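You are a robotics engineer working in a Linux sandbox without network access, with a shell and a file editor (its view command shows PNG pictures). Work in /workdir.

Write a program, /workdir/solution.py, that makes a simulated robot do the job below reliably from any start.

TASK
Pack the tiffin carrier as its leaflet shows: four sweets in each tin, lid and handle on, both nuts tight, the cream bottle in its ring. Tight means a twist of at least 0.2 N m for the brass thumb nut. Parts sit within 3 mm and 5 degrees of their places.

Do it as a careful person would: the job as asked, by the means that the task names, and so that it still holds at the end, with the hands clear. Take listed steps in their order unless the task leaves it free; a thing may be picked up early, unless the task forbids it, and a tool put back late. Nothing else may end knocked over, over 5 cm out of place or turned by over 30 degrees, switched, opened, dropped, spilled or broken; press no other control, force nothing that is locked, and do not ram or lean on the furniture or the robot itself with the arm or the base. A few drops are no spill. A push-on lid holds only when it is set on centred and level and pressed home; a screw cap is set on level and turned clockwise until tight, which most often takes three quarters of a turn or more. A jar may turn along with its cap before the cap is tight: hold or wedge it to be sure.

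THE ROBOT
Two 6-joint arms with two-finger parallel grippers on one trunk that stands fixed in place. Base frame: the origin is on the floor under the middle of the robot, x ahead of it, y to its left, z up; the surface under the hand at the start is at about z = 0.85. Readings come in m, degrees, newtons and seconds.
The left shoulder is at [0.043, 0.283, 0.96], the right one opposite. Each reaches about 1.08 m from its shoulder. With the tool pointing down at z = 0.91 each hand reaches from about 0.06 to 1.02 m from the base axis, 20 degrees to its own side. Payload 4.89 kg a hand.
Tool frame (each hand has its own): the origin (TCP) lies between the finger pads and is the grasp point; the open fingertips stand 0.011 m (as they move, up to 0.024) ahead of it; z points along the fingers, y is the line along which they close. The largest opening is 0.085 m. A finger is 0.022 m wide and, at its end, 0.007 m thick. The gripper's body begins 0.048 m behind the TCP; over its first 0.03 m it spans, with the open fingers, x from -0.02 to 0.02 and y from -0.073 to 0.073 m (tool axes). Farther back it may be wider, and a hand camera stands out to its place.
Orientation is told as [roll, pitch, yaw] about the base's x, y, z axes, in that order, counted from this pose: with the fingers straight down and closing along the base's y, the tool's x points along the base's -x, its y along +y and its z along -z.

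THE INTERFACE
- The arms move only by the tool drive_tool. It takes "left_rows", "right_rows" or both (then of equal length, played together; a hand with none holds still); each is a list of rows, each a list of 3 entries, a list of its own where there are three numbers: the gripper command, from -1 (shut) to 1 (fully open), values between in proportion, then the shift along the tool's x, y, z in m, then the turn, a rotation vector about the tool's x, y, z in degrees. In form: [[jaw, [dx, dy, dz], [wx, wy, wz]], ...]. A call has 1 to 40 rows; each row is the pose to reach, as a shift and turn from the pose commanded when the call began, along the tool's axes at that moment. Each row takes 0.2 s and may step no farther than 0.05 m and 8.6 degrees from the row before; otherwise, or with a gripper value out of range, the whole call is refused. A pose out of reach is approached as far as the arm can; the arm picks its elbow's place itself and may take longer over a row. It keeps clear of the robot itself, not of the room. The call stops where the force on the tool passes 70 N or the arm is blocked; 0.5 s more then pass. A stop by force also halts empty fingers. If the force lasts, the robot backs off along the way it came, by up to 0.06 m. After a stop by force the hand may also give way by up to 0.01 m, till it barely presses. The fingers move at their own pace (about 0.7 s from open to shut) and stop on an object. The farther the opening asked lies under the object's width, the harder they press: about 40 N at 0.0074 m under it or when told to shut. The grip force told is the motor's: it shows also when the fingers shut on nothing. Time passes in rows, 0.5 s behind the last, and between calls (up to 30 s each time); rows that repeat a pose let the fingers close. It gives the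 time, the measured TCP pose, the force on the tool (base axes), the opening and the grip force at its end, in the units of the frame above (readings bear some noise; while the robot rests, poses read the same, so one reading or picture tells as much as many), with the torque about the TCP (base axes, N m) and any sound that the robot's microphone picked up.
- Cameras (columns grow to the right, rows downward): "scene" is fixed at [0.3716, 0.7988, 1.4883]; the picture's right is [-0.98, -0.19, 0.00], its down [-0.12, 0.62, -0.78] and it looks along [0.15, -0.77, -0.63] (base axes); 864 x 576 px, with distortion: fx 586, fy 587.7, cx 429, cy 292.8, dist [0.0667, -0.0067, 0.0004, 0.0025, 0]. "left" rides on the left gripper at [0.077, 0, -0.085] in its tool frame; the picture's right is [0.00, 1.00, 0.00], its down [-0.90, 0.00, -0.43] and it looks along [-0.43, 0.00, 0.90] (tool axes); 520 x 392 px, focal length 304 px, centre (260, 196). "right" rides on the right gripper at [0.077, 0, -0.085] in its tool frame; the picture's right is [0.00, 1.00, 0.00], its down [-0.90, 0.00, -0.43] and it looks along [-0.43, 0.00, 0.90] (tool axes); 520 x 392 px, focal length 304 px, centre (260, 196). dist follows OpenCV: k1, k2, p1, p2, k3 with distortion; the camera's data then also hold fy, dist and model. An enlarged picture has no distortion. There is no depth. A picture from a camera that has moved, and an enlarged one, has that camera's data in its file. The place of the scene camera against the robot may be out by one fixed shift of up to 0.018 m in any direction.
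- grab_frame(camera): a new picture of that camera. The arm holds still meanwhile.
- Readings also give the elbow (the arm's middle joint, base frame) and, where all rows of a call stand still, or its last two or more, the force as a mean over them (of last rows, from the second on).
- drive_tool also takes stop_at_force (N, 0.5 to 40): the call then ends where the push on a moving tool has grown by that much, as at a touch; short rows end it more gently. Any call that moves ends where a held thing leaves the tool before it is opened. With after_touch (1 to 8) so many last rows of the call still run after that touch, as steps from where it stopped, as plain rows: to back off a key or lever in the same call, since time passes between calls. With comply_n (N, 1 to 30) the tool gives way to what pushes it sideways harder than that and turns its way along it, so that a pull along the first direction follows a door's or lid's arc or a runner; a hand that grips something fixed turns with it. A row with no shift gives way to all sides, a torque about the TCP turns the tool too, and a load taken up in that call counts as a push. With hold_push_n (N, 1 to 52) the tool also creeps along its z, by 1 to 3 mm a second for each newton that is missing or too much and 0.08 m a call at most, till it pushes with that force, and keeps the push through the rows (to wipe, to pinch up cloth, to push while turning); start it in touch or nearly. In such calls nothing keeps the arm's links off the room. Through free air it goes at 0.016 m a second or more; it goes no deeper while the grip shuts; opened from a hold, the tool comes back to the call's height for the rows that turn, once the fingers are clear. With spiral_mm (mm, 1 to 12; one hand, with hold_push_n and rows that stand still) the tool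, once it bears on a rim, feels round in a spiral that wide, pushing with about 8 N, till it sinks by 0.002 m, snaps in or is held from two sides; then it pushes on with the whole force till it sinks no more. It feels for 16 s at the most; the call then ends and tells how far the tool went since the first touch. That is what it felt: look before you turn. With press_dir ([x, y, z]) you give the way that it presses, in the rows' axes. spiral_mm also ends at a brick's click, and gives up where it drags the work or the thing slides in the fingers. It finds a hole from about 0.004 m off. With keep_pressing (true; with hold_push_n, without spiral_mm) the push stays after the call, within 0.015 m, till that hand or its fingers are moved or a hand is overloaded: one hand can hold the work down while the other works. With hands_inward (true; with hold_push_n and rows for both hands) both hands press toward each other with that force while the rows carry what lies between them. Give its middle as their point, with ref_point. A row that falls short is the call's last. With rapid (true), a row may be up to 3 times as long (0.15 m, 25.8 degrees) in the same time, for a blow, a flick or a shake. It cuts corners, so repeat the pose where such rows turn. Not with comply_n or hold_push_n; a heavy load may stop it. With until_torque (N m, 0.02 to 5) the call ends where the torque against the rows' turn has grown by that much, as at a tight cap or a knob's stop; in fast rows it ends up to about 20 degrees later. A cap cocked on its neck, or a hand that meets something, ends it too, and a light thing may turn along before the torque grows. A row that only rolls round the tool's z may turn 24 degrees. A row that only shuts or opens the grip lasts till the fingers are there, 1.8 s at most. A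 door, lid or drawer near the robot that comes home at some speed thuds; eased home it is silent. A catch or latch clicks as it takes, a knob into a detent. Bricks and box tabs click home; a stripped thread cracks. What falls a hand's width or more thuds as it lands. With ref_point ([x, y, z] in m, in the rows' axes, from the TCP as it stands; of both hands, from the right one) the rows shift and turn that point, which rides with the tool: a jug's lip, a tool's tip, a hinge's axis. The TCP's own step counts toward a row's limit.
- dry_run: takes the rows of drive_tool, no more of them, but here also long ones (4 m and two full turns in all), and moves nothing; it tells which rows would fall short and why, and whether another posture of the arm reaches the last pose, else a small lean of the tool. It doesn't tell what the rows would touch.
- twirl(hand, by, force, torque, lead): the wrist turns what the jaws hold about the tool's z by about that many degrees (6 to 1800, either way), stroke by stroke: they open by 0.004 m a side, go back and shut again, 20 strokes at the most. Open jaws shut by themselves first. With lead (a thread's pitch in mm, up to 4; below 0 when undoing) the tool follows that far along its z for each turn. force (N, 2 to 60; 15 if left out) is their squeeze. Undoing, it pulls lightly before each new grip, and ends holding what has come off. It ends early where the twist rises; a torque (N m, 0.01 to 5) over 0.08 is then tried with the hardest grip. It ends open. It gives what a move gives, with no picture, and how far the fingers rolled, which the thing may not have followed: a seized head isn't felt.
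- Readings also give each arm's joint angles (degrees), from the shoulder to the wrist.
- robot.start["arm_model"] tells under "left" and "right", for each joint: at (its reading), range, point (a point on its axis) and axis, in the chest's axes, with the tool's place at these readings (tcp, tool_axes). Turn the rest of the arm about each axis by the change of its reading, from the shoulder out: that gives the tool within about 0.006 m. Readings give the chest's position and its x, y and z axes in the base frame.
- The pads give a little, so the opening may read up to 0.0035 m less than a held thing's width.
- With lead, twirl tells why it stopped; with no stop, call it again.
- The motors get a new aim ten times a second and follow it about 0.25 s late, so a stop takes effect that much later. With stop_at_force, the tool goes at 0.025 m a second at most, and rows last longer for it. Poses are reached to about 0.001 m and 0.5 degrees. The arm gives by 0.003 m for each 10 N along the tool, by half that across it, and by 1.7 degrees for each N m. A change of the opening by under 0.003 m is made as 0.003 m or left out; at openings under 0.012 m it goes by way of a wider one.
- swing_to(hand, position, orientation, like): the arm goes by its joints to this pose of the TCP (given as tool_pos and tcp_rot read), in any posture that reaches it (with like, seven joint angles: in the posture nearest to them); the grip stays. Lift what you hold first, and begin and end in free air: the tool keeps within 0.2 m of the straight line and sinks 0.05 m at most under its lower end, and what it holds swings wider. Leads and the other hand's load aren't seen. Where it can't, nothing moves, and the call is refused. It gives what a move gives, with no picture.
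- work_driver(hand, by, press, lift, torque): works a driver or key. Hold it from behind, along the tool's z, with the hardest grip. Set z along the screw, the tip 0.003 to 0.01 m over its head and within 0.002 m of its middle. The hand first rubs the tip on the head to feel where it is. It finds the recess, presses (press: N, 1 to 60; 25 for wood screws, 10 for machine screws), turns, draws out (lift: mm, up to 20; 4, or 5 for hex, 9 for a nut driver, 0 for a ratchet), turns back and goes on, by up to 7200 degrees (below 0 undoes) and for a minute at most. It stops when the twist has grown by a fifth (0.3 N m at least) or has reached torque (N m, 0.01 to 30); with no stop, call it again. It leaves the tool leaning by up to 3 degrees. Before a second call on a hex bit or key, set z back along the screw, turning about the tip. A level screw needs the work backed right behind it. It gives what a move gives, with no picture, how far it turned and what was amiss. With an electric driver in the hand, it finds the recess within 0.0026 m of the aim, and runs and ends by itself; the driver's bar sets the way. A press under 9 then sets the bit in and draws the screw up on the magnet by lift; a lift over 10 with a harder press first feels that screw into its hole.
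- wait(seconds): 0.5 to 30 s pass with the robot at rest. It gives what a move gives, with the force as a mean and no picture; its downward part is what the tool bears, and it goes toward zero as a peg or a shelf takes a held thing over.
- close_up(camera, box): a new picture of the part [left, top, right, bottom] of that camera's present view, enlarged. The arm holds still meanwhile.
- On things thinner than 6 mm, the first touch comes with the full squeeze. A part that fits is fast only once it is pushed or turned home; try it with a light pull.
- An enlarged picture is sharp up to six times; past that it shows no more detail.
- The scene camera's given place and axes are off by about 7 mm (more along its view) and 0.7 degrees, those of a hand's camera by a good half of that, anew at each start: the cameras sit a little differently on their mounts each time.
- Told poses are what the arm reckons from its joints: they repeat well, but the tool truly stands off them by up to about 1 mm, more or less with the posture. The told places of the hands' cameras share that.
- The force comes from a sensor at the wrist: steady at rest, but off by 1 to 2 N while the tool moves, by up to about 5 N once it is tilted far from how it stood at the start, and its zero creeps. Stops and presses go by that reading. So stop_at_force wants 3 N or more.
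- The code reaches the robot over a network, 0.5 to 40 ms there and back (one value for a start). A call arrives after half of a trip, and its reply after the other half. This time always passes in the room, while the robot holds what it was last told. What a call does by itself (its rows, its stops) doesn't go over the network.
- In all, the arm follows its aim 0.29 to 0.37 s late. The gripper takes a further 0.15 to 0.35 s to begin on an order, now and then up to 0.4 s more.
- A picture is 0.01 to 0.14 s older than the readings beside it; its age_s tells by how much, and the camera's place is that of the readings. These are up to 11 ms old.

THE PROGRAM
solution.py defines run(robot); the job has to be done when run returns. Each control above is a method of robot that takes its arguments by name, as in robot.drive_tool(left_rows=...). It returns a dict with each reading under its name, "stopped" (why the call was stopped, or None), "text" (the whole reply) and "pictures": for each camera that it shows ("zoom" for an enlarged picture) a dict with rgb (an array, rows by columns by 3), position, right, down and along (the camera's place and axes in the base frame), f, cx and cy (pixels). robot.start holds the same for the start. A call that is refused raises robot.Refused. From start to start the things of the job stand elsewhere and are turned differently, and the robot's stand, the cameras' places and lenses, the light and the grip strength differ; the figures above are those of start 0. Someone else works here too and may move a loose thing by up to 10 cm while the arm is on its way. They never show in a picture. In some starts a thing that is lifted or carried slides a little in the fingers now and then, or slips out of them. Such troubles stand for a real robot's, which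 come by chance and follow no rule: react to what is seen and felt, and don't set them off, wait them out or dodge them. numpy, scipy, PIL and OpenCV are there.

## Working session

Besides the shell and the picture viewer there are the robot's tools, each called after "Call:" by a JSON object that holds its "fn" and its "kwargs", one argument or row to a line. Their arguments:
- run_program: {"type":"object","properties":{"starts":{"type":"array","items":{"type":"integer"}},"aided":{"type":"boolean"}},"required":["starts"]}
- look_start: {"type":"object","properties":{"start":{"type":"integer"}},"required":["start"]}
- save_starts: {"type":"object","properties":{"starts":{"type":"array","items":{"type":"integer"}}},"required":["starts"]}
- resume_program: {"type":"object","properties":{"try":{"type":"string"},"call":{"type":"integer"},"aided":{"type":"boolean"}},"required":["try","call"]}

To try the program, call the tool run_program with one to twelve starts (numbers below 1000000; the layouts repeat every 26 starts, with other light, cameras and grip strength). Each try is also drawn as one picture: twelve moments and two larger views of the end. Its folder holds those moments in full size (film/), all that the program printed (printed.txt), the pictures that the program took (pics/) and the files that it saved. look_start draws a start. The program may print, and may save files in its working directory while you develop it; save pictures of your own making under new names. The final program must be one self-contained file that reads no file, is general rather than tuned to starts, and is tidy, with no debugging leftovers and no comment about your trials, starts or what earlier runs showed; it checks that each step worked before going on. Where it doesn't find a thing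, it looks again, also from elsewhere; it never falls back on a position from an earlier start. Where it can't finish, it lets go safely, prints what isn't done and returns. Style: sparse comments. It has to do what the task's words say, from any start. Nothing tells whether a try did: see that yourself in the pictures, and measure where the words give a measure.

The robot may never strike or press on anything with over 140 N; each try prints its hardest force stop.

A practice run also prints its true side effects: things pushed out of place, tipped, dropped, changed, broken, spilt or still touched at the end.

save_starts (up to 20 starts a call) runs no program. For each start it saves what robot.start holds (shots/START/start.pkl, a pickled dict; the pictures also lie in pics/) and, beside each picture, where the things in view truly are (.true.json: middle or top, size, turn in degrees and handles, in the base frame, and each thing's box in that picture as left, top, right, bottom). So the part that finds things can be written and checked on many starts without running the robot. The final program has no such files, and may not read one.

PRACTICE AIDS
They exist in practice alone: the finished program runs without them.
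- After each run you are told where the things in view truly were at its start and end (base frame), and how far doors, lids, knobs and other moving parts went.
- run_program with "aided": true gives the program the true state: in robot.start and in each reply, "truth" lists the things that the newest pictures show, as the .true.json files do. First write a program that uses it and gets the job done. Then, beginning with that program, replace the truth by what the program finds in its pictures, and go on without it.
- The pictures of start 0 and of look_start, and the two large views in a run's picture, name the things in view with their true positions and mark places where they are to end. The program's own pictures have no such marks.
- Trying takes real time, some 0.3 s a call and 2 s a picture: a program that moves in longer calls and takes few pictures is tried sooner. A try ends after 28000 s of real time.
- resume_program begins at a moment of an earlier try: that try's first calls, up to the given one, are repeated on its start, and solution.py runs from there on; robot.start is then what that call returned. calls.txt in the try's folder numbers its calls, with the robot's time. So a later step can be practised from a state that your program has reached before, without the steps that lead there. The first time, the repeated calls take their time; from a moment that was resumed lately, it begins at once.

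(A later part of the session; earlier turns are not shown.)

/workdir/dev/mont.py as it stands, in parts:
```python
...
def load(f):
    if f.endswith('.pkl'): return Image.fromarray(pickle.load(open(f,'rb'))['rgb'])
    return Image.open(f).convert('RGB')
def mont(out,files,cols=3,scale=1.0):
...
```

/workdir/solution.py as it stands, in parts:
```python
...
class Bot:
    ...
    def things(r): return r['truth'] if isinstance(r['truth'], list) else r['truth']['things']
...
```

```bash
cd /workdir/runs; python3 -c "
import pickle,glob
for s in (26,28,30):
    idx,kn=pickle.load(open(f'009_start{s}/idx.pkl','rb'))
    print(len(idx),len(glob.glob(f'009_start{s}/pics/*.png')))
    for t in kn:
        if t['name'].split()[0] not in ('coconut','golden','flower'): print(t['name'],t['centre'],t['size'],t['yaw'],t['tilt'],t['foot_top_z'])
"
```

```text
45 48
tiffin frame [0.641, -0.02, 0.945] [0.174, 0.176, 0.175] -90.0 0 [0.858, 1.033]
green tiffin tin [0.745, 0.326, 0.882] [0.168, 0.124, 0.048] -3.0 0 [0.858, 0.906]
yellow tiffin tin [0.67, 0.155, 0.882] [0.168, 0.124, 0.048] 0.0 0 [0.858, 0.906]
pink tiffin tin [0.495, -0.359, 0.882] [0.168, 0.124, 0.048] 90.0 0 [0.858, 0.906]
42 45
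tiffin frame [0.541, -0.12, 0.945] [0.174, 0.176, 0.175] -90.0 0 [0.858, 1.033]
green tiffin tin [0.591, 0.225, 0.882] [0.168, 0.124, 0.048] -95.0 0 [0.858, 0.906]
yellow tiffin tin [0.57, 0.055, 0.882] [0.168, 0.124, 0.048] 0.0 0 [0.858, 0.906]
pink tiffin tin [0.389, -0.404, 0.882] [0.168, 0.124, 0.048] -5.0 0 [0.858, 0.906]
46 49
tiffin frame [0.591, -0.07, 0.945] [0.174, 0.176, 0.175] -90.0 0 [0.858, 1.033]
green tiffin tin [0.658, 0.329, 0.882] [0.168, 0.124, 0.048] -96.0 0 [0.858, 0.906]
yellow tiffin tin [0.62, 0.105, 0.882] [0.168, 0.124, 0.048] 0.0 0 [0.858, 0.906]
pink tiffin tin [0.423, -0.423, 0.882] [0.168, 0.124, 0.048] 69.0 0 [0.858, 0.906]
```

```bash
cd /workdir
cd dev; cat > data.py <<'EOF'
import pickle,glob,json,numpy as np,cv2
def loadpic(f):
    j=json.load(open(f[:-4]+'.json')); p={k:(np.array(v) if isinstance(v,list) else v) for k,v in j.items()}
    p['rgb']=np.ascontiguousarray(cv2.imread(f)[...,::-1]); return p
def survey(s,run='009'):
    d=f'/workdir/runs/{run}_start{s}'
    idx,kn=pickle.load(open(d+'/idx.pkl','rb'))
    fs=sorted(glob.glob(d+'/pics/*.png'))[3:]
    return [(n[0],n[1],f) for n,f in zip(idx,fs)],kn
EOF
python3 -c "
from data import *; from mont import mont
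fs=[]
for s in range(26,35):
    l,kn=survey(s)
    fs+=[f for n,h,f in l if (n,h) in ((('sv0','left'),('sv2','right')) if s%2 else (('sv1','right'),('sv2','left')))]
mont('../pics/a.png',fs[:16],4,0.95)
"
```

```text
(no output)
```

View /workdir/pics/a.png

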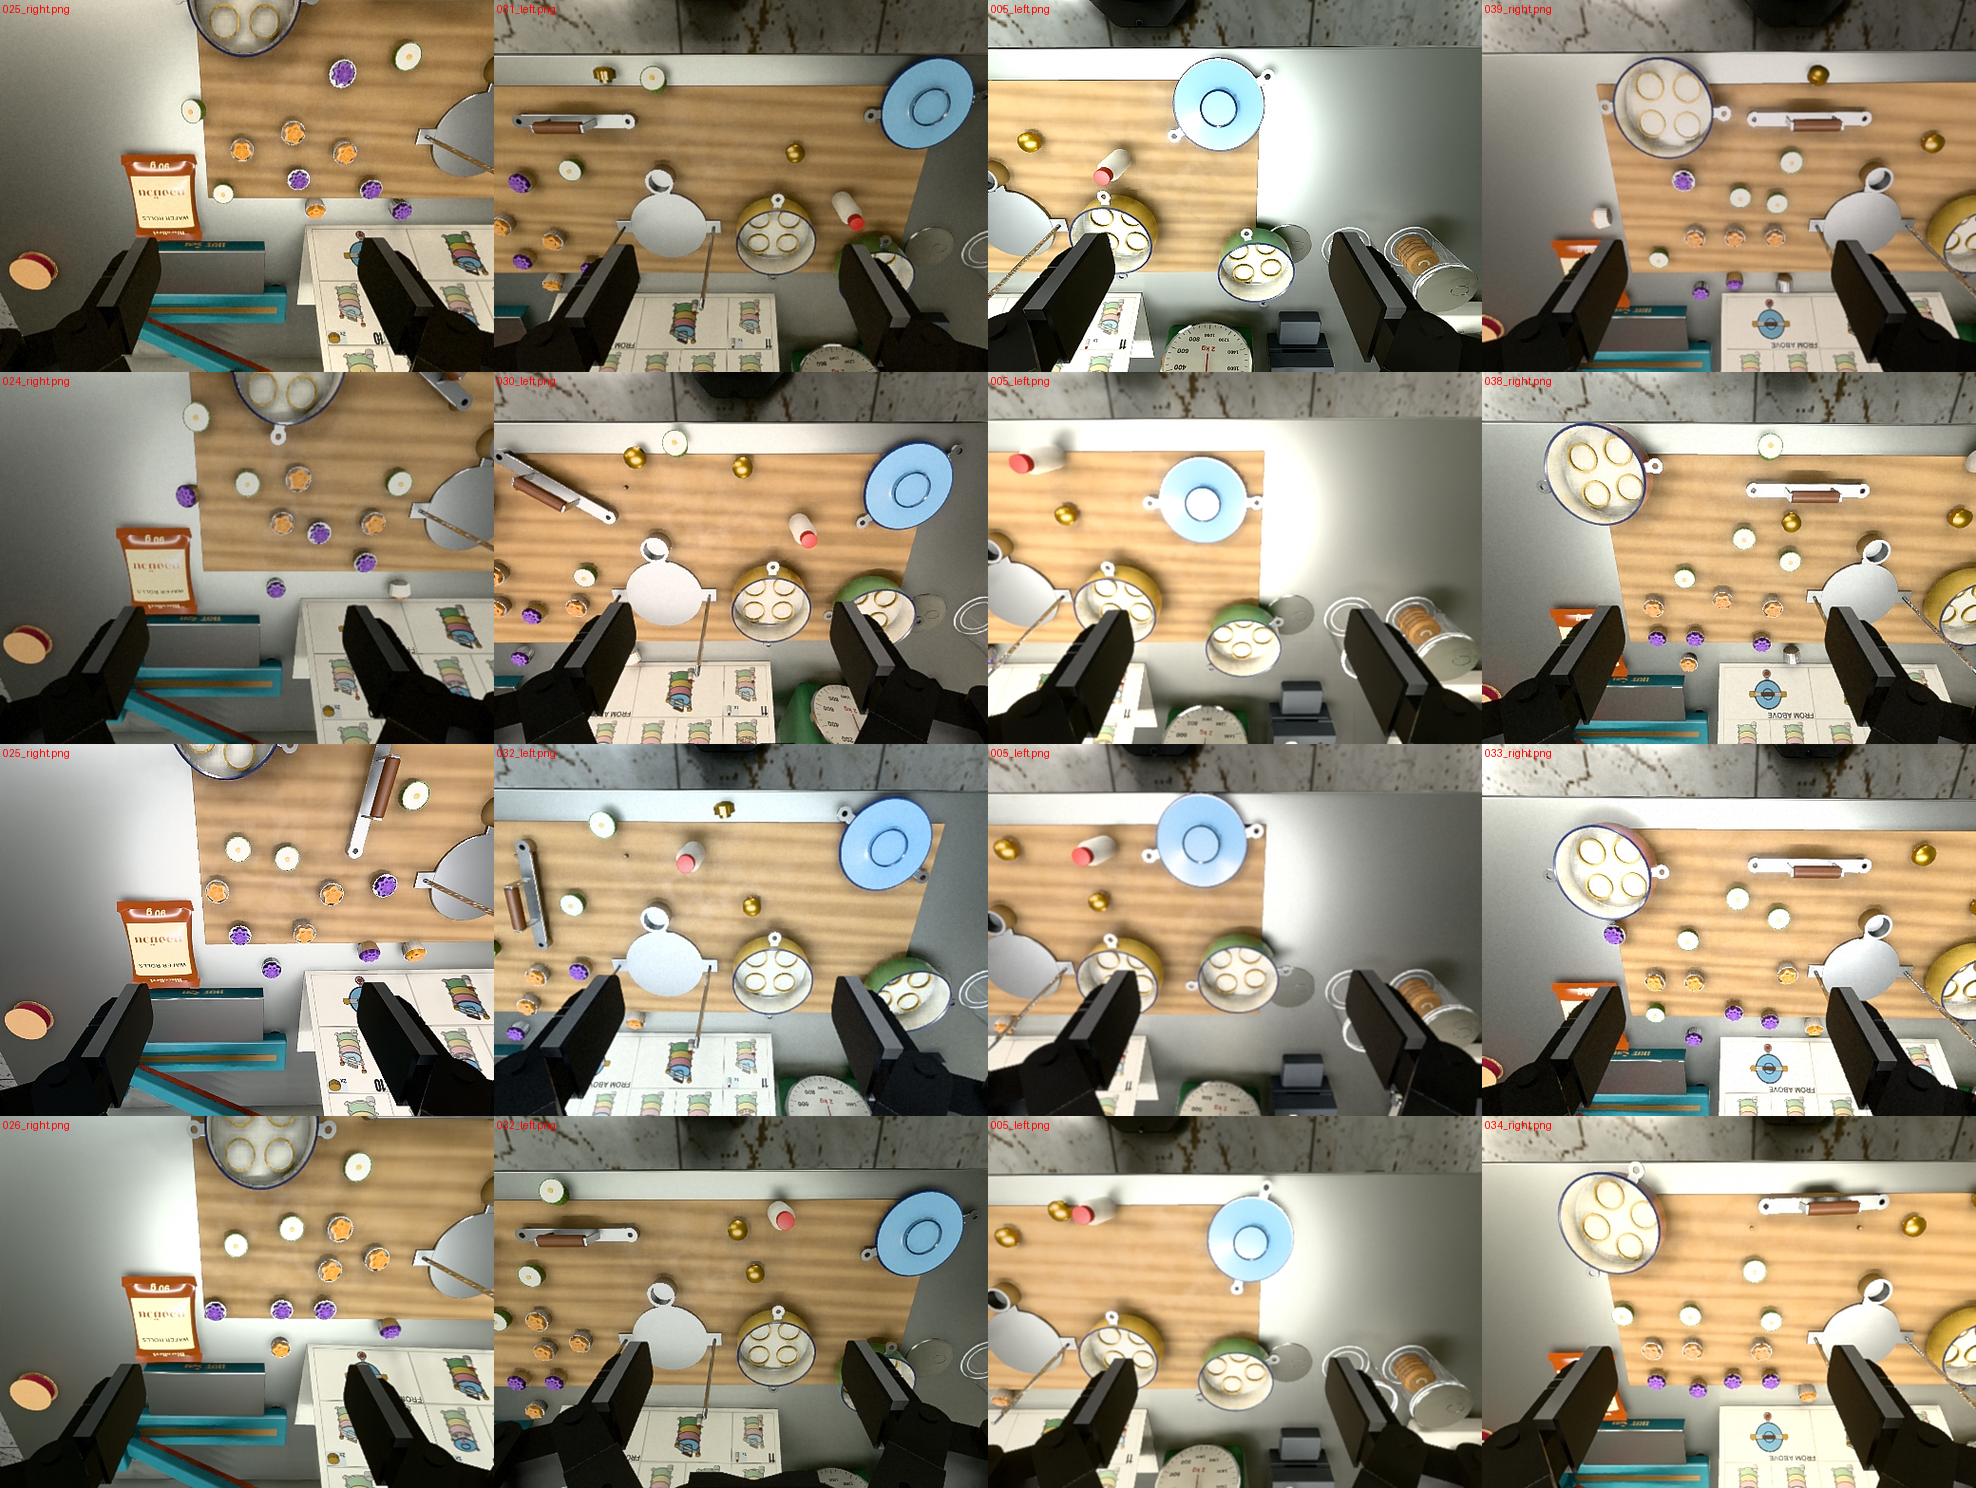

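```bash
cd /workdir; ls; ls dev runs; cat dev/base0.py; cat dev/fit0.py
```

```text
dev
pics
runs
shots
solution.py
start0
dev:
base0.py
data.py
fit0.py
fix.pkl
geo2.py
geo3.py
geo_tin.py
mont.py

runs:
003_start0
004_start0
005_start0
005_start22
005_start23
005_start8
006_start0
007_start0
008_start0
008_start3
009_start26
009_start27
009_start28
009_start29
009_start30
009_start31
009_start32
009_start33
009_start34
import numpy as np, cv2, pickle, time
from scipy.spatial.transform import Rotation as Rot

R0 = np.diag([-1.0, 1.0, -1.0])

def rpy_to_R(rpy):
    return Rot.from_euler('xyz', rpy, degrees=True).as_matrix() @ R0

def down(yaw=0, pitch=0, roll=0):
    return rpy_to_R([roll, pitch, yaw])

class Bot:
    def __init__(s, robot):
        s.r = robot; s.last = robot.start; s.jaw = {'left': 1.0, 'right': 1.0}; s.n = 0
    def pos(s, h): return np.array(s.last[h + '_tool_pos'], float)
    def R(s, h): return rpy_to_R(s.last[h + '_tcp_rot'])
    def drive(s, h, rows, **k):
        s.last = s.r.drive_tool(**{h + '_rows': rows}, **k)
        s.jaw[h] = rows[-1][0]
        return s.last
    def move(s, h, p, R=None, jaw=None, step=0.04, **k):
        p0, Ra = s.pos(h), s.R(h)
        R = Ra if R is None else R
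        jaw = s.jaw[h] if jaw is None else jaw
        d = Ra.T @ (np.array(p) - p0); w = Rot.from_matrix(Ra.T @ R).as_rotvec(degrees=True)
        n = int(max(np.linalg.norm(d) / step, np.linalg.norm(w) / 8)) + 1
        rows = [[jaw, (d * i / n).tolist(), (w * i / n).tolist()] for i in range(1, n + 1)]
        r = s.drive(h, rows, **k)
        return r
    def shot(s, h, name, box=None):
        r = s.r.grab_frame(camera=h) if box is None else s.r.close_up(camera=h, box=[int(b) for b in box])
        p = r['pictures']['zoom' if box is not None else h]
        pickle.dump(dict(p), open(name + '.pkl', 'wb'))
        return p

def project(p, X):
    d = np.asarray(X) - p['position']
    z = d @ p['along']
    return np.stack([p['cx'] + p['f'] * (d @ p['right']) / z, p['cy'] + p['f'] * (d @ p['down']) / z], -1)

def backproject(p, uv, z):
    uv = np.asarray(uv, float)
    d = p['along'] + ((uv[..., 0] - p['cx']) / p['f'])[..., None] * p['right'] + ((uv[..., 1] - p['cy']) / p['f'])[..., None] * p['down']
    return p['position'] + d * ((z - p['position'][2]) / d[..., 2])[..., None]

CAM = np.array([0.077, 0, -0.085]); ALONG = np.array([-0.429, 0, 0.903])
def view_pose(X, dist, tilt, yaw):
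    R = down(yaw, -(tilt - 25.4))
    return np.array(X) - R @ ALONG * dist - R @ CAM, R

def view(b, h, X, dist, tilt, yaw, name, half=0.03):
    p, R = view_pose(X, dist, tilt, yaw)
    r = b.move(h, p, R)
    b.last = b.r.wait(seconds=0.5)
    print(name, p.round(3), b.pos(h), r['stopped'])
    w = half / dist * 303.5
    b.shot(h, name, [260 - w, 196 - w * 392 / 520, 260 + w, 196 + w * 392 / 520])
import numpy as np, cv2, pickle
from scipy.spatial.transform import Rotation as Rot
from scipy.optimize import least_squares
from scipy.ndimage import gaussian_filter1d

class View:
    def __init__(s, pic, fix=np.zeros(6)):
        s.rgb = pic['rgb']; s.f = pic['f']; s.c = np.array([pic['cx'], pic['cy']])
        u, _, vt = np.linalg.svd(np.column_stack([pic['right'], pic['down'], pic['along']]))
        s.R0 = u @ vt; s.p0 = np.array(pic['position']); s.set(fix); s.cues = {}
    def set(s, fix):
        s.p = s.p0 + s.R0 @ fix[:3]; s.R = s.R0 @ Rot.from_rotvec(fix[3:]).as_matrix()
    def project(s, X):
        d = (X - s.p) @ s.R
        return s.c - 0.5 + s.f * d[..., :2] / d[..., 2:]
    def cue(s, name):
        if name not in s.cues:
            im = s.rgb.astype(np.float32); r, g, b = im[..., 0], im[..., 1], im[..., 2]; t = im.mean(2) + 20
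            s.cues[name] = {'blue': lambda: (b - r) / t - np.log(t) * 0.5, 'gold': lambda: ((r + g) / 2 - b) / t,
                 'steel': lambda: (b - r) / t, 'dark': lambda: -np.log(t), 'any': lambda: im / 255}[name]()
        return s.cues[name]

def arc(c, r, z, n, eye, sign, cue, zlow=None, th=None):
    th = (np.arange(n) + .5) * 2 * np.pi / n if th is None else th
    rad = np.column_stack([np.cos(th), np.sin(th), 0 * th])
    P = np.array([c[0], c[1], z]) + r * rad
    if zlow is not None:
        P[((eye - P) * rad).sum(1) * sign > 0, 2] = zlow
    return P, np.column_stack([-rad[:, 1], rad[:, 0], 0 * th]), sign * rad, cue

def find_edges(v, X, T, N, cue, reach):
    a = v.project(X); t = v.project(X + 1e-4 * T) - a; o = v.project(X + 1e-4 * N) - a
    t /= np.linalg.norm(t, axis=1)[:, None] + 1e-12
    n = np.column_stack([-t[:, 1], t[:, 0]]); n *= np.sign((n * o).sum(1))[:, None]
    k = np.arange(-reach - 3, reach + 4)
    g = a[:, None, None] + k[None, :, None, None] * n[:, None, None] + np.array([-1.5, 0, 1.5])[None, None, :, None] * t[:, None, None]
    g = g.reshape(len(a), -1, 2).astype(np.float32)
    prof = cv2.remap(v.cue(cue), g[..., 0], g[..., 1], cv2.INTER_LINEAR, borderMode=cv2.BORDER_REPLICATE)
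    prof = prof.reshape(len(a), len(k), 3, -1).mean(2)
    d = -gaussian_filter1d(prof, 1.0, axis=1, order=1, mode='nearest')
    d = np.linalg.norm(d, axis=2) if cue == 'any' else d[..., 0]
    i = np.argmax((d * np.exp(-0.5 * (k / (1.2 * reach)) ** 2))[:, 3:-3], 1) + 3
    j = np.arange(len(a)); l, m, r = d[j, i - 1], d[j, i], d[j, i + 1]
    off = k[i] + np.clip(0.5 * (l - r) / np.minimum(l - 2 * m + r, -1e-9), -1, 1)
    h, w = v.rgb.shape[:2]
    ok = (m > 0.012) & (m >= 0.9 * np.maximum(l, r)) & (a[:, 0] > 3) & (a[:, 0] < w - 4) & (a[:, 1] > 3) & (a[:, 1] < h - 4)
    return a + off[:, None] * n, n, ok, m

def genfit(views, model, x0, setcam, reaches=(24, 12, 6, 3, 3), draw=None):
    """model(x, view) -> list of (X,T,N,cue,visible) in base frame"""
    x = np.array(x0, float)
    for reach in reaches:
        setcam(x); obs = []
        for v in views:
            o = []
            for X, T, N, cue, vis in model(x, v):
                q, n, ok, m = find_edges(v, X, T, N, cue, reach); o.append((q, n, ok & vis))
            obs.append([np.concatenate(z) for z in zip(*o)])
        def res(x):
            setcam(x); out = []
            for v, (q, n, ok) in zip(views, obs):
                X = np.concatenate([m[0] for m in model(x, v)])
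                out.append(((v.project(X) - q) * n).sum(1)[ok])
            return np.concatenate(out)
        s = least_squares(res, x, loss='cauchy', f_scale=max(reach / 6, 0.5), x_scale=1e-3, diff_step=None, max_nfev=15)
        x = s.x
    r = res(x)
    if draw:
        ims = []
        for v in views:
            im = cv2.resize(v.rgb, None, fx=2, fy=2, interpolation=cv2.INTER_CUBIC)
            for X, T, N, cue, vis in model(x, v):
                for u in v.project(X[vis]): cv2.circle(im, tuple(np.round((u * 2 + .5) * 16).astype(int)), 16, (255, 0, 0), -1, cv2.LINE_AA, 4)
            ims.append(im)
        while len(ims) % 2: ims.append(0 * ims[0])
        cv2.imwrite(draw, np.vstack([np.hstack(ims[i:i + 2]) for i in range(0, len(ims), 2)])[..., ::-1])
    return x, r
```

```bash
cd /workdir; cat solution.py; cat dev/geo2.py; cat dev/data.py; cat dev/mont.py
```

```text
import numpy as np, cv2, pickle, time
from scipy.spatial.transform import Rotation as Rot

R0 = np.diag([-1.0, 1.0, -1.0])

def rpy_to_R(rpy):
    return Rot.from_euler('xyz', rpy, degrees=True).as_matrix() @ R0

def down(yaw=0, pitch=0, roll=0):
    return rpy_to_R([roll, pitch, yaw])

class Bot:
    def __init__(s, robot):
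        s.r = robot; s.last = robot.start; s.jaw = {'left': 1.0, 'right': 1.0}; s.n = 0
    def pos(s, h): return np.array(s.last[h + '_tool_pos'], float)
    def R(s, h): return rpy_to_R(s.last[h + '_tcp_rot'])
    def drive(s, h, rows, **k):
        s.last = s.r.drive_tool(**{h + '_rows': rows}, **k)
        s.jaw[h] = rows[-1][0]
        return s.last
    def move(s, h, p, R=None, jaw=None, step=0.04, **k):
        p0, Ra = s.pos(h), s.R(h)
        R = Ra if R is None else R
        jaw = s.jaw[h] if jaw is None else jaw
        d = Ra.T @ (np.array(p) - p0); w = Rot.from_matrix(Ra.T @ R).as_rotvec(degrees=True)
        n = int(max(np.linalg.norm(d) / step, np.linalg.norm(w) / 8)) + 1
        rows = [[jaw, (d * i / n).tolist(), (w * i / n).tolist()] for i in range(1, n + 1)]
        r = s.drive(h, rows, **k)
        return r
    def shot(s, h, name, box=None):
        r = s.r.grab_frame(camera=h) if box is None else s.r.close_up(camera=h, box=[int(b) for b in box])
        p = r['pictures']['zoom' if box is not None else h]
        pickle.dump(dict(p), open(name + '.pkl', 'wb'))
        return p

def project(p, X):
    d = np.asarray(X) - p['position']
    z = d @ p['along']
    return np.stack([p['cx'] + p['f'] * (d @ p['right']) / z, p['cy'] + p['f'] * (d @ p['down']) / z], -1)

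def backproject(p, uv, z):
    uv = np.asarray(uv, float)
    d = p['along'] + ((uv[..., 0] - p['cx']) / p['f'])[..., None] * p['right'] + ((uv[..., 1] - p['cy']) / p['f'])[..., None] * p['down']
    return p['position'] + d * ((z - p['position'][2]) / d[..., 2])[..., None]

CAM = np.array([0.077, 0, -0.085]); ALONG = np.array([-0.429, 0, 0.903])
def view_pose(X, dist, tilt, yaw):
    R = down(yaw, -(tilt - 25.4))
    return np.array(X) - R @ ALONG * dist - R @ CAM, R

def view(b, h, X, dist, tilt, yaw, name, half=0.03):
    p, R = view_pose(X, dist, tilt, yaw)
    r = b.move(h, p, R)
    b.last = b.r.wait(seconds=0.5)
    print(name, p.round(3), b.pos(h), r['stopped'])
    w = half / dist * 303.5
    b.shot(h, name, [260 - w, 196 - w * 392 / 520, 260 + w, 196 + w * 392 / 520])

def both(b, tl, tr, extra=2):
    rows = {}; seg = {}
    for h, t in (('left', tl), ('right', tr)):
        Ra = b.R(h); d = Ra.T @ (t[0] - b.pos(h)); w = Rot.from_matrix(Ra.T @ t[1]).as_rotvec(degrees=True)
        seg[h] = d, w
    n = max(int(max(np.linalg.norm(d) / 0.045, np.linalg.norm(w) / 8.3)) + 1 for d, w in seg.values())
    for h, (d, w) in seg.items():
        rows[h + '_rows'] = [[1.0, (d * min(i, n) / n).tolist(), (w * min(i, n) / n).tolist()] for i in range(1, n + 1 + extra)]
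    b.last = b.r.drive_tool(**rows)

def run(robot):
    b = Bot(robot); idx = []; known = {}
    def things(r): return r['truth'] if isinstance(r['truth'], list) else r['truth']['things']
    def note(r):
        for t in things(r):
            if not any(k[0] == t['name'] and np.linalg.norm(np.array(k[1]) - t['centre']) < 0.01 for k in known): known[t['name'], tuple(t['centre'])] = t
    note(robot.start)
    def shot(h, name, box=None):
        r = robot.grab_frame(camera=h) if box is None else robot.close_up(camera=h, box=[int(round(v)) for v in box])
        idx.append((name, h, b.last[h + '_tool_pos'], b.last[h + '_tcp_rot'])); note(r)
        return r['pictures']['zoom' if box is not None else h]
    def zoom(h, p, name, X, half):
        u, v = project(p, X); w = max(half / ((X - p['position']) @ p['along']) * p['f'], 33)
        if w * .8 < u < 520 - w * .8 and w * .8 < v < 392 - w * .8 and (v < 240 or abs(u - 260) < 95):
            a = w * 520 / 392; l = np.clip(u - a, 0, 520 - 2 * a); t = np.clip(v - w, 0, 392 - 2 * w)
            shot(h, name, [l, t, l + 2 * a, t + 2 * w])
    T = {t['name']: np.array(t['centre']) for t in things(robot.start)}
    B = T['tiffin frame'] * [1, 1, 0] + [-0.033, 0, 0.85]
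    def cam(c, R): return np.array(c) - R @ CAM, R
    both(b, cam([0.42, 0.22, 1.40], down(0, 13)), cam([0.42, -0.22, 1.40], down(0, 13)))
    for h in ('left', 'right'): shot(h, 'first')
    for k, (x, yl, yr) in enumerate([(-0.21, 0.36, -0.36), (-0.06, 0.33, -0.33), (-0.21, 0.12, -0.22), (-0.06, 0.30, -0.10)]):
        both(b, cam(B + [x, yl, 0.42], down(0)), cam(B + [x, yr, 0.42], down(0)))
        for h in ('left', 'right'):
            p = shot(h, f'sv{k}')
            if k == 0:
                for i in range(2):
                    for j in range(2): shot(h, 'tile', [260 * j, 196 * i, 260 * j + 260, 196 * i + 196])
            for n, t in enumerate(list(known.values())):
                big = 'tiffin' in t['name']
                if not big and t['tilt'] == 0 and 'nut' not in t['name'].split() and 'bottle' not in t['name'] and n % 3: continue
                zoom(h, p, f'z{k}:{n}', np.array(t['centre']), 0.125 if 'frame' in t['name'] else 0.09 if big else 0.05 if 'bottle' in t['name'] else 0.035)
    pickle.dump((idx, list(known.values())), open('idx.pkl', 'wb'))
from fit0 import *
import json,sys
np.set_printoptions(precision=2,suppress=True,linewidth=200)
def tin_model(x,v):
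    R=Rot.from_rotvec([0,0,x[3]]).as_matrix(); p=x[:3]
    eye=(v.p-p)@R; d=0.0245
    parts=[arc((0,0),0.0624,0.047,96,eye,1,'blue'),arc((0,0),0.0595,0.047,96,eye,-1,'blue')]
    for a in (-1,1):
        for b in (-1,1):
            parts+=[arc((a*d,b*d),0.0188,0.014,32,eye,1,'gold',0.009),arc((a*d,b*d),0.0166,0.014,32,eye,-1,'gold',0.009)]
    out=[]
    for P,T,N,cue in parts:
        vis=np.ones(len(P),bool)
        Q=P+(eye-P)*((0.048-P[:,2])/(eye[2]-P[:,2]))[:,None]
        if cue=='gold': vis=np.hypot(Q[:,0],Q[:,1])<0.057
        out.append((P@R.T+p,T@R.T,N@R.T,cue,vis))
    return out
FIX={}
for s,h in [(0,'right'),(0,'left'),(22,'right'),(22,'left'),(23,'right'),(23,'left'),(8,'right'),(8,'left')]:
  for ks in ([0,1,2,3,4,5,6],[0,2,3],[1,2,3,5]):
    tr=[t for t in json.load(open(f'../shots/{s}/pics/000_scene.true.json'))['things'] if t['name'].startswith('pink' if h=='right' else 'yellow')][0]
    views=[View(pickle.load(open(f'../runs/005_start{s}/cal_{h}{k}.pkl','rb'))) for k in ks]
    def setcam(x):
        for v in views: v.set(x[4:10])
    x0=np.r_[tr['centre'][:2],0.858,np.radians(tr['yaw']),np.zeros(6)]
    x,r=genfit(views,lambda x,v:tin_model(x,v)[:2],x0,setcam,(24,12,6)); x[3]=x0[3]
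    x,r=genfit(views,tin_model,x,setcam,(8,4,3))
    print(s,h,len(ks),'dp',(x[:3]-x0[:3])*1e3,'dyaw %.2f'%np.degrees(x[3]-x0[3]),'cam',x[4:7]*1e3,np.degrees(x[7:10]),'med %.2f'%np.median(abs(r)))
    if len(ks)==7: FIX[s,h]=x[4:10]
pickle.dump(FIX,open('fix.pkl','wb'))
import pickle,glob,json,numpy as np,cv2
def loadpic(f):
    j=json.load(open(f[:-4]+'.json')); p={k:(np.array(v) if isinstance(v,list) else v) for k,v in j.items()}
    p['rgb']=np.ascontiguousarray(cv2.imread(f)[...,::-1]); return p
def survey(s,run='009'):
    d=f'/workdir/runs/{run}_start{s}'
    idx,kn=pickle.load(open(d+'/idx.pkl','rb'))
    fs=sorted(glob.glob(d+'/pics/*.png'))[3:]
    return [(n[0],n[1],f) for n,f in zip(idx,fs)],kn
import sys,pickle,numpy as np
from PIL import Image, ImageDraw
def load(f):
    if f.endswith('.pkl'): return Image.fromarray(pickle.load(open(f,'rb'))['rgb'])
    return Image.open(f).convert('RGB')
def mont(out,files,cols=3,scale=1.0):
    ims=[load(f) for f in files]
    w=int(ims[0].width*scale);h=int(ims[0].height*scale)
    rows=(len(ims)+cols-1)//cols
    M=Image.new('RGB',(w*cols,h*rows))
    for i,im in enumerate(ims):
        im=im.resize((w,h),Image.LANCZOS)
        ImageDraw.Draw(im).text((3,3),files[i].split('/')[-1],fill=(255,0,0))
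        M.paste(im,((i%cols)*w,(i//cols)*h))
    M.save(out)
if __name__=='__main__':
    mont(sys.argv[1],sys.argv[4:],int(sys.argv[2]),float(sys.argv[3]))
```

View /workdir/start0/pics/000_scene.png

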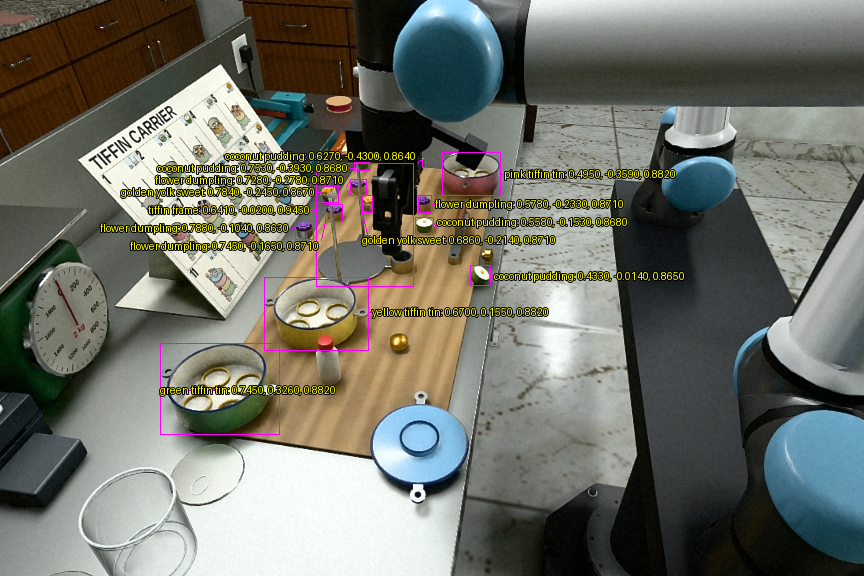

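```bash
cd /workdir/dev; python3 -c "
from data import *
from mont import mont
fs=[]
for s in (26,29,32):
    idx,kn=survey(s)
    fs+=[f for n,h,f in idx if n in('first','sv0')]
mont('../pics/m1.png',fs,4,0.9)
idx,kn=survey(26)
for t in kn: print(t['name'],t['centre'],t.get('size'),t.get('yaw'),t.get('tilt'))
"; cat ../shots/0/pics/000_scene.true.json | head -40
```

```text
tiffin frame [0.641, -0.02, 0.945] [0.174, 0.176, 0.175] -90.0 0
green tiffin tin [0.745, 0.326, 0.882] [0.168, 0.124, 0.048] -3.0 0
coconut pudding [0.753, -0.393, 0.868] [0.033, 0.033, 0.02] 162.0 0
coconut pudding [0.627, -0.43, 0.864] [0.033, 0.033, 0.02] 136.0 25
coconut pudding [0.558, -0.153, 0.868] [0.033, 0.033, 0.02] 10.0 0
coconut pudding [0.433, -0.014, 0.865] [0.033, 0.033, 0.02] -98.0 31
yellow tiffin tin [0.67, 0.155, 0.882] [0.168, 0.124, 0.048] 0.0 0
golden yolk sweet [0.681, -0.363, 0.871] [0.033, 0.033, 0.026] 90.0 0
golden yolk sweet [0.656, -0.291, 0.871] [0.033, 0.033, 0.026] -108.0 0
golden yolk sweet [0.784, -0.245, 0.867] [0.033, 0.033, 0.026] -84.0 20
golden yolk sweet [0.686, -0.214, 0.871] [0.033, 0.033, 0.026] 31.0 0
pink tiffin tin [0.495, -0.359, 0.882] [0.168, 0.124, 0.048] 90.0 0
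flower dumpling [0.578, -0.233, 0.871] [0.033, 0.033, 0.026] -159.0 0
flower dumpling [0.728, -0.278, 0.871] [0.033, 0.033, 0.026] 89.0 0
flower dumpling [0.788, -0.104, 0.863] [0.033, 0.033, 0.026] -104.0 0
flower dumpling [0.745, -0.165, 0.871] [0.033, 0.033, 0.026] 141.0 0
{"time_s": 0.0, "things": [{"name": "tiffin frame", "centre": [0.641, -0.02, 0.945], "size": [0.174, 0.176, 0.175], "yaw": -90.0, "tilt": 0, "foot_top_z": [0.858, 1.033], "box": [316, 163, 413, 286]}, {"name": "green tiffin tin", "centre": [0.745, 0.326, 0.882], "size": [0.168, 0.124, 0.048], "yaw": -3.0, "tilt": 0, "foot_top_z": [0.858, 0.906], "box": [160, 343, 279, 434]}, {"name": "coconut pudding", "centre": [0.753, -0.393, 0.868], "size": [0.033, 0.033, 0.02], "yaw": 162.0, "tilt": 0, "foot_top_z": [0.858, 0.878], "box": [354, 162, 369, 170]}, {"name": "coconut pudding", "centre": [0.627, -0.43, 0.864], "size": [0.033, 0.033, 0.02], "yaw": 136.0, "tilt": 25, "foot_top_z": [0.846, 0.883], "box": [422, 159, 425, 167]}, {"name": "coconut pudding", "centre": [0.558, -0.153, 0.868], "size": [0.033, 0.033, 0.02], "yaw": 10.0, "tilt": 0, "foot_top_z": [0.858, 0.878], "box": [415, 217, 433, 233]}, {"name": "coconut pudding", "centre": [0.433, -0.014, 0.865], "size": [0.033, 0.033, 0.02], "yaw": -98.0, "tilt": 31, "foot_top_z": [0.847, 0.884], "box": [470, 265, 490, 285]}, {"name": "yellow tiffin tin", "centre": [0.67, 0.155, 0.882], "size": [0.168, 0.124, 0.048], "yaw": 0.0, "tilt": 0, "foot_top_z": [0.858, 0.906], "box": [264, 277, 368, 350]}, {"name": "golden yolk sweet", "centre": [0.681, -0.363, 0.871], "size": [0.033, 0.033, 0.026], "yaw": 90.0, "tilt": 0, "foot_top_z": [0.858, 0.884]}, {"name": "golden yolk sweet", "centre": [0.656, -0.291, 0.871], "size": [0.033, 0.033, 0.026], "yaw": -108.0, "tilt":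 0, "foot_top_z": [0.858, 0.884]}, {"name": "golden yolk sweet", "centre": [0.784, -0.245, 0.867], "size": [0.033, 0.033, 0.026], "yaw": -84.0, "tilt": 20, "foot_top_z": [0.848, 0.885], "box": [321, 186, 338, 202]}, {"name": "golden yolk sweet", "centre": [0.686, -0.214, 0.871], "size": [0.033, 0.033, 0.026], "yaw": 31.0, "tilt": 0, "foot_top_z": [0.858, 0.884], "box": [362, 195, 372, 212]}, {"name": "pink tiffin tin", "centre": [0.495, -0.359, 0.882], "size": [0.168, 0.124, 0.048], "yaw": 90.0, "tilt": 0, "foot_top_z": [0.858, 0.906], "box": [442, 152, 500, 195]}, {"name": "flower dumpling", "centre": [0.578, -0.233, 0.871], "size": [0.033, 0.033, 0.026], "yaw": -159.0, "tilt": 0, "foot_top_z": [0.858, 0.884], "box": [418, 195, 431, 212]}, {"name": "flower dumpling", "centre": [0.728, -0.278, 0.871], "size": [0.033, 0.033, 0.026], "yaw": 89.0, "tilt": 0, "foot_top_z": [0.858, 0.884], "box": [350, 179, 366, 195]}, {"name": "flower dumpling", "centre": [0.788, -0.104, 0.863], "size": [0.033, 0.033, 0.026], "yaw": -104.0, "tilt": 0, "foot_top_z": [0.85, 0.876], "box": [295, 221, 313, 239]}, {"name": "flower dumpling", "centre": [0.745, -0.165, 0.871], "size": [0.033, 0.033, 0.026], "yaw": 141.0, "tilt": 0, "foot_top_z": [0.858, 0.884], "box": [325, 204, 342, 221]}]}
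```

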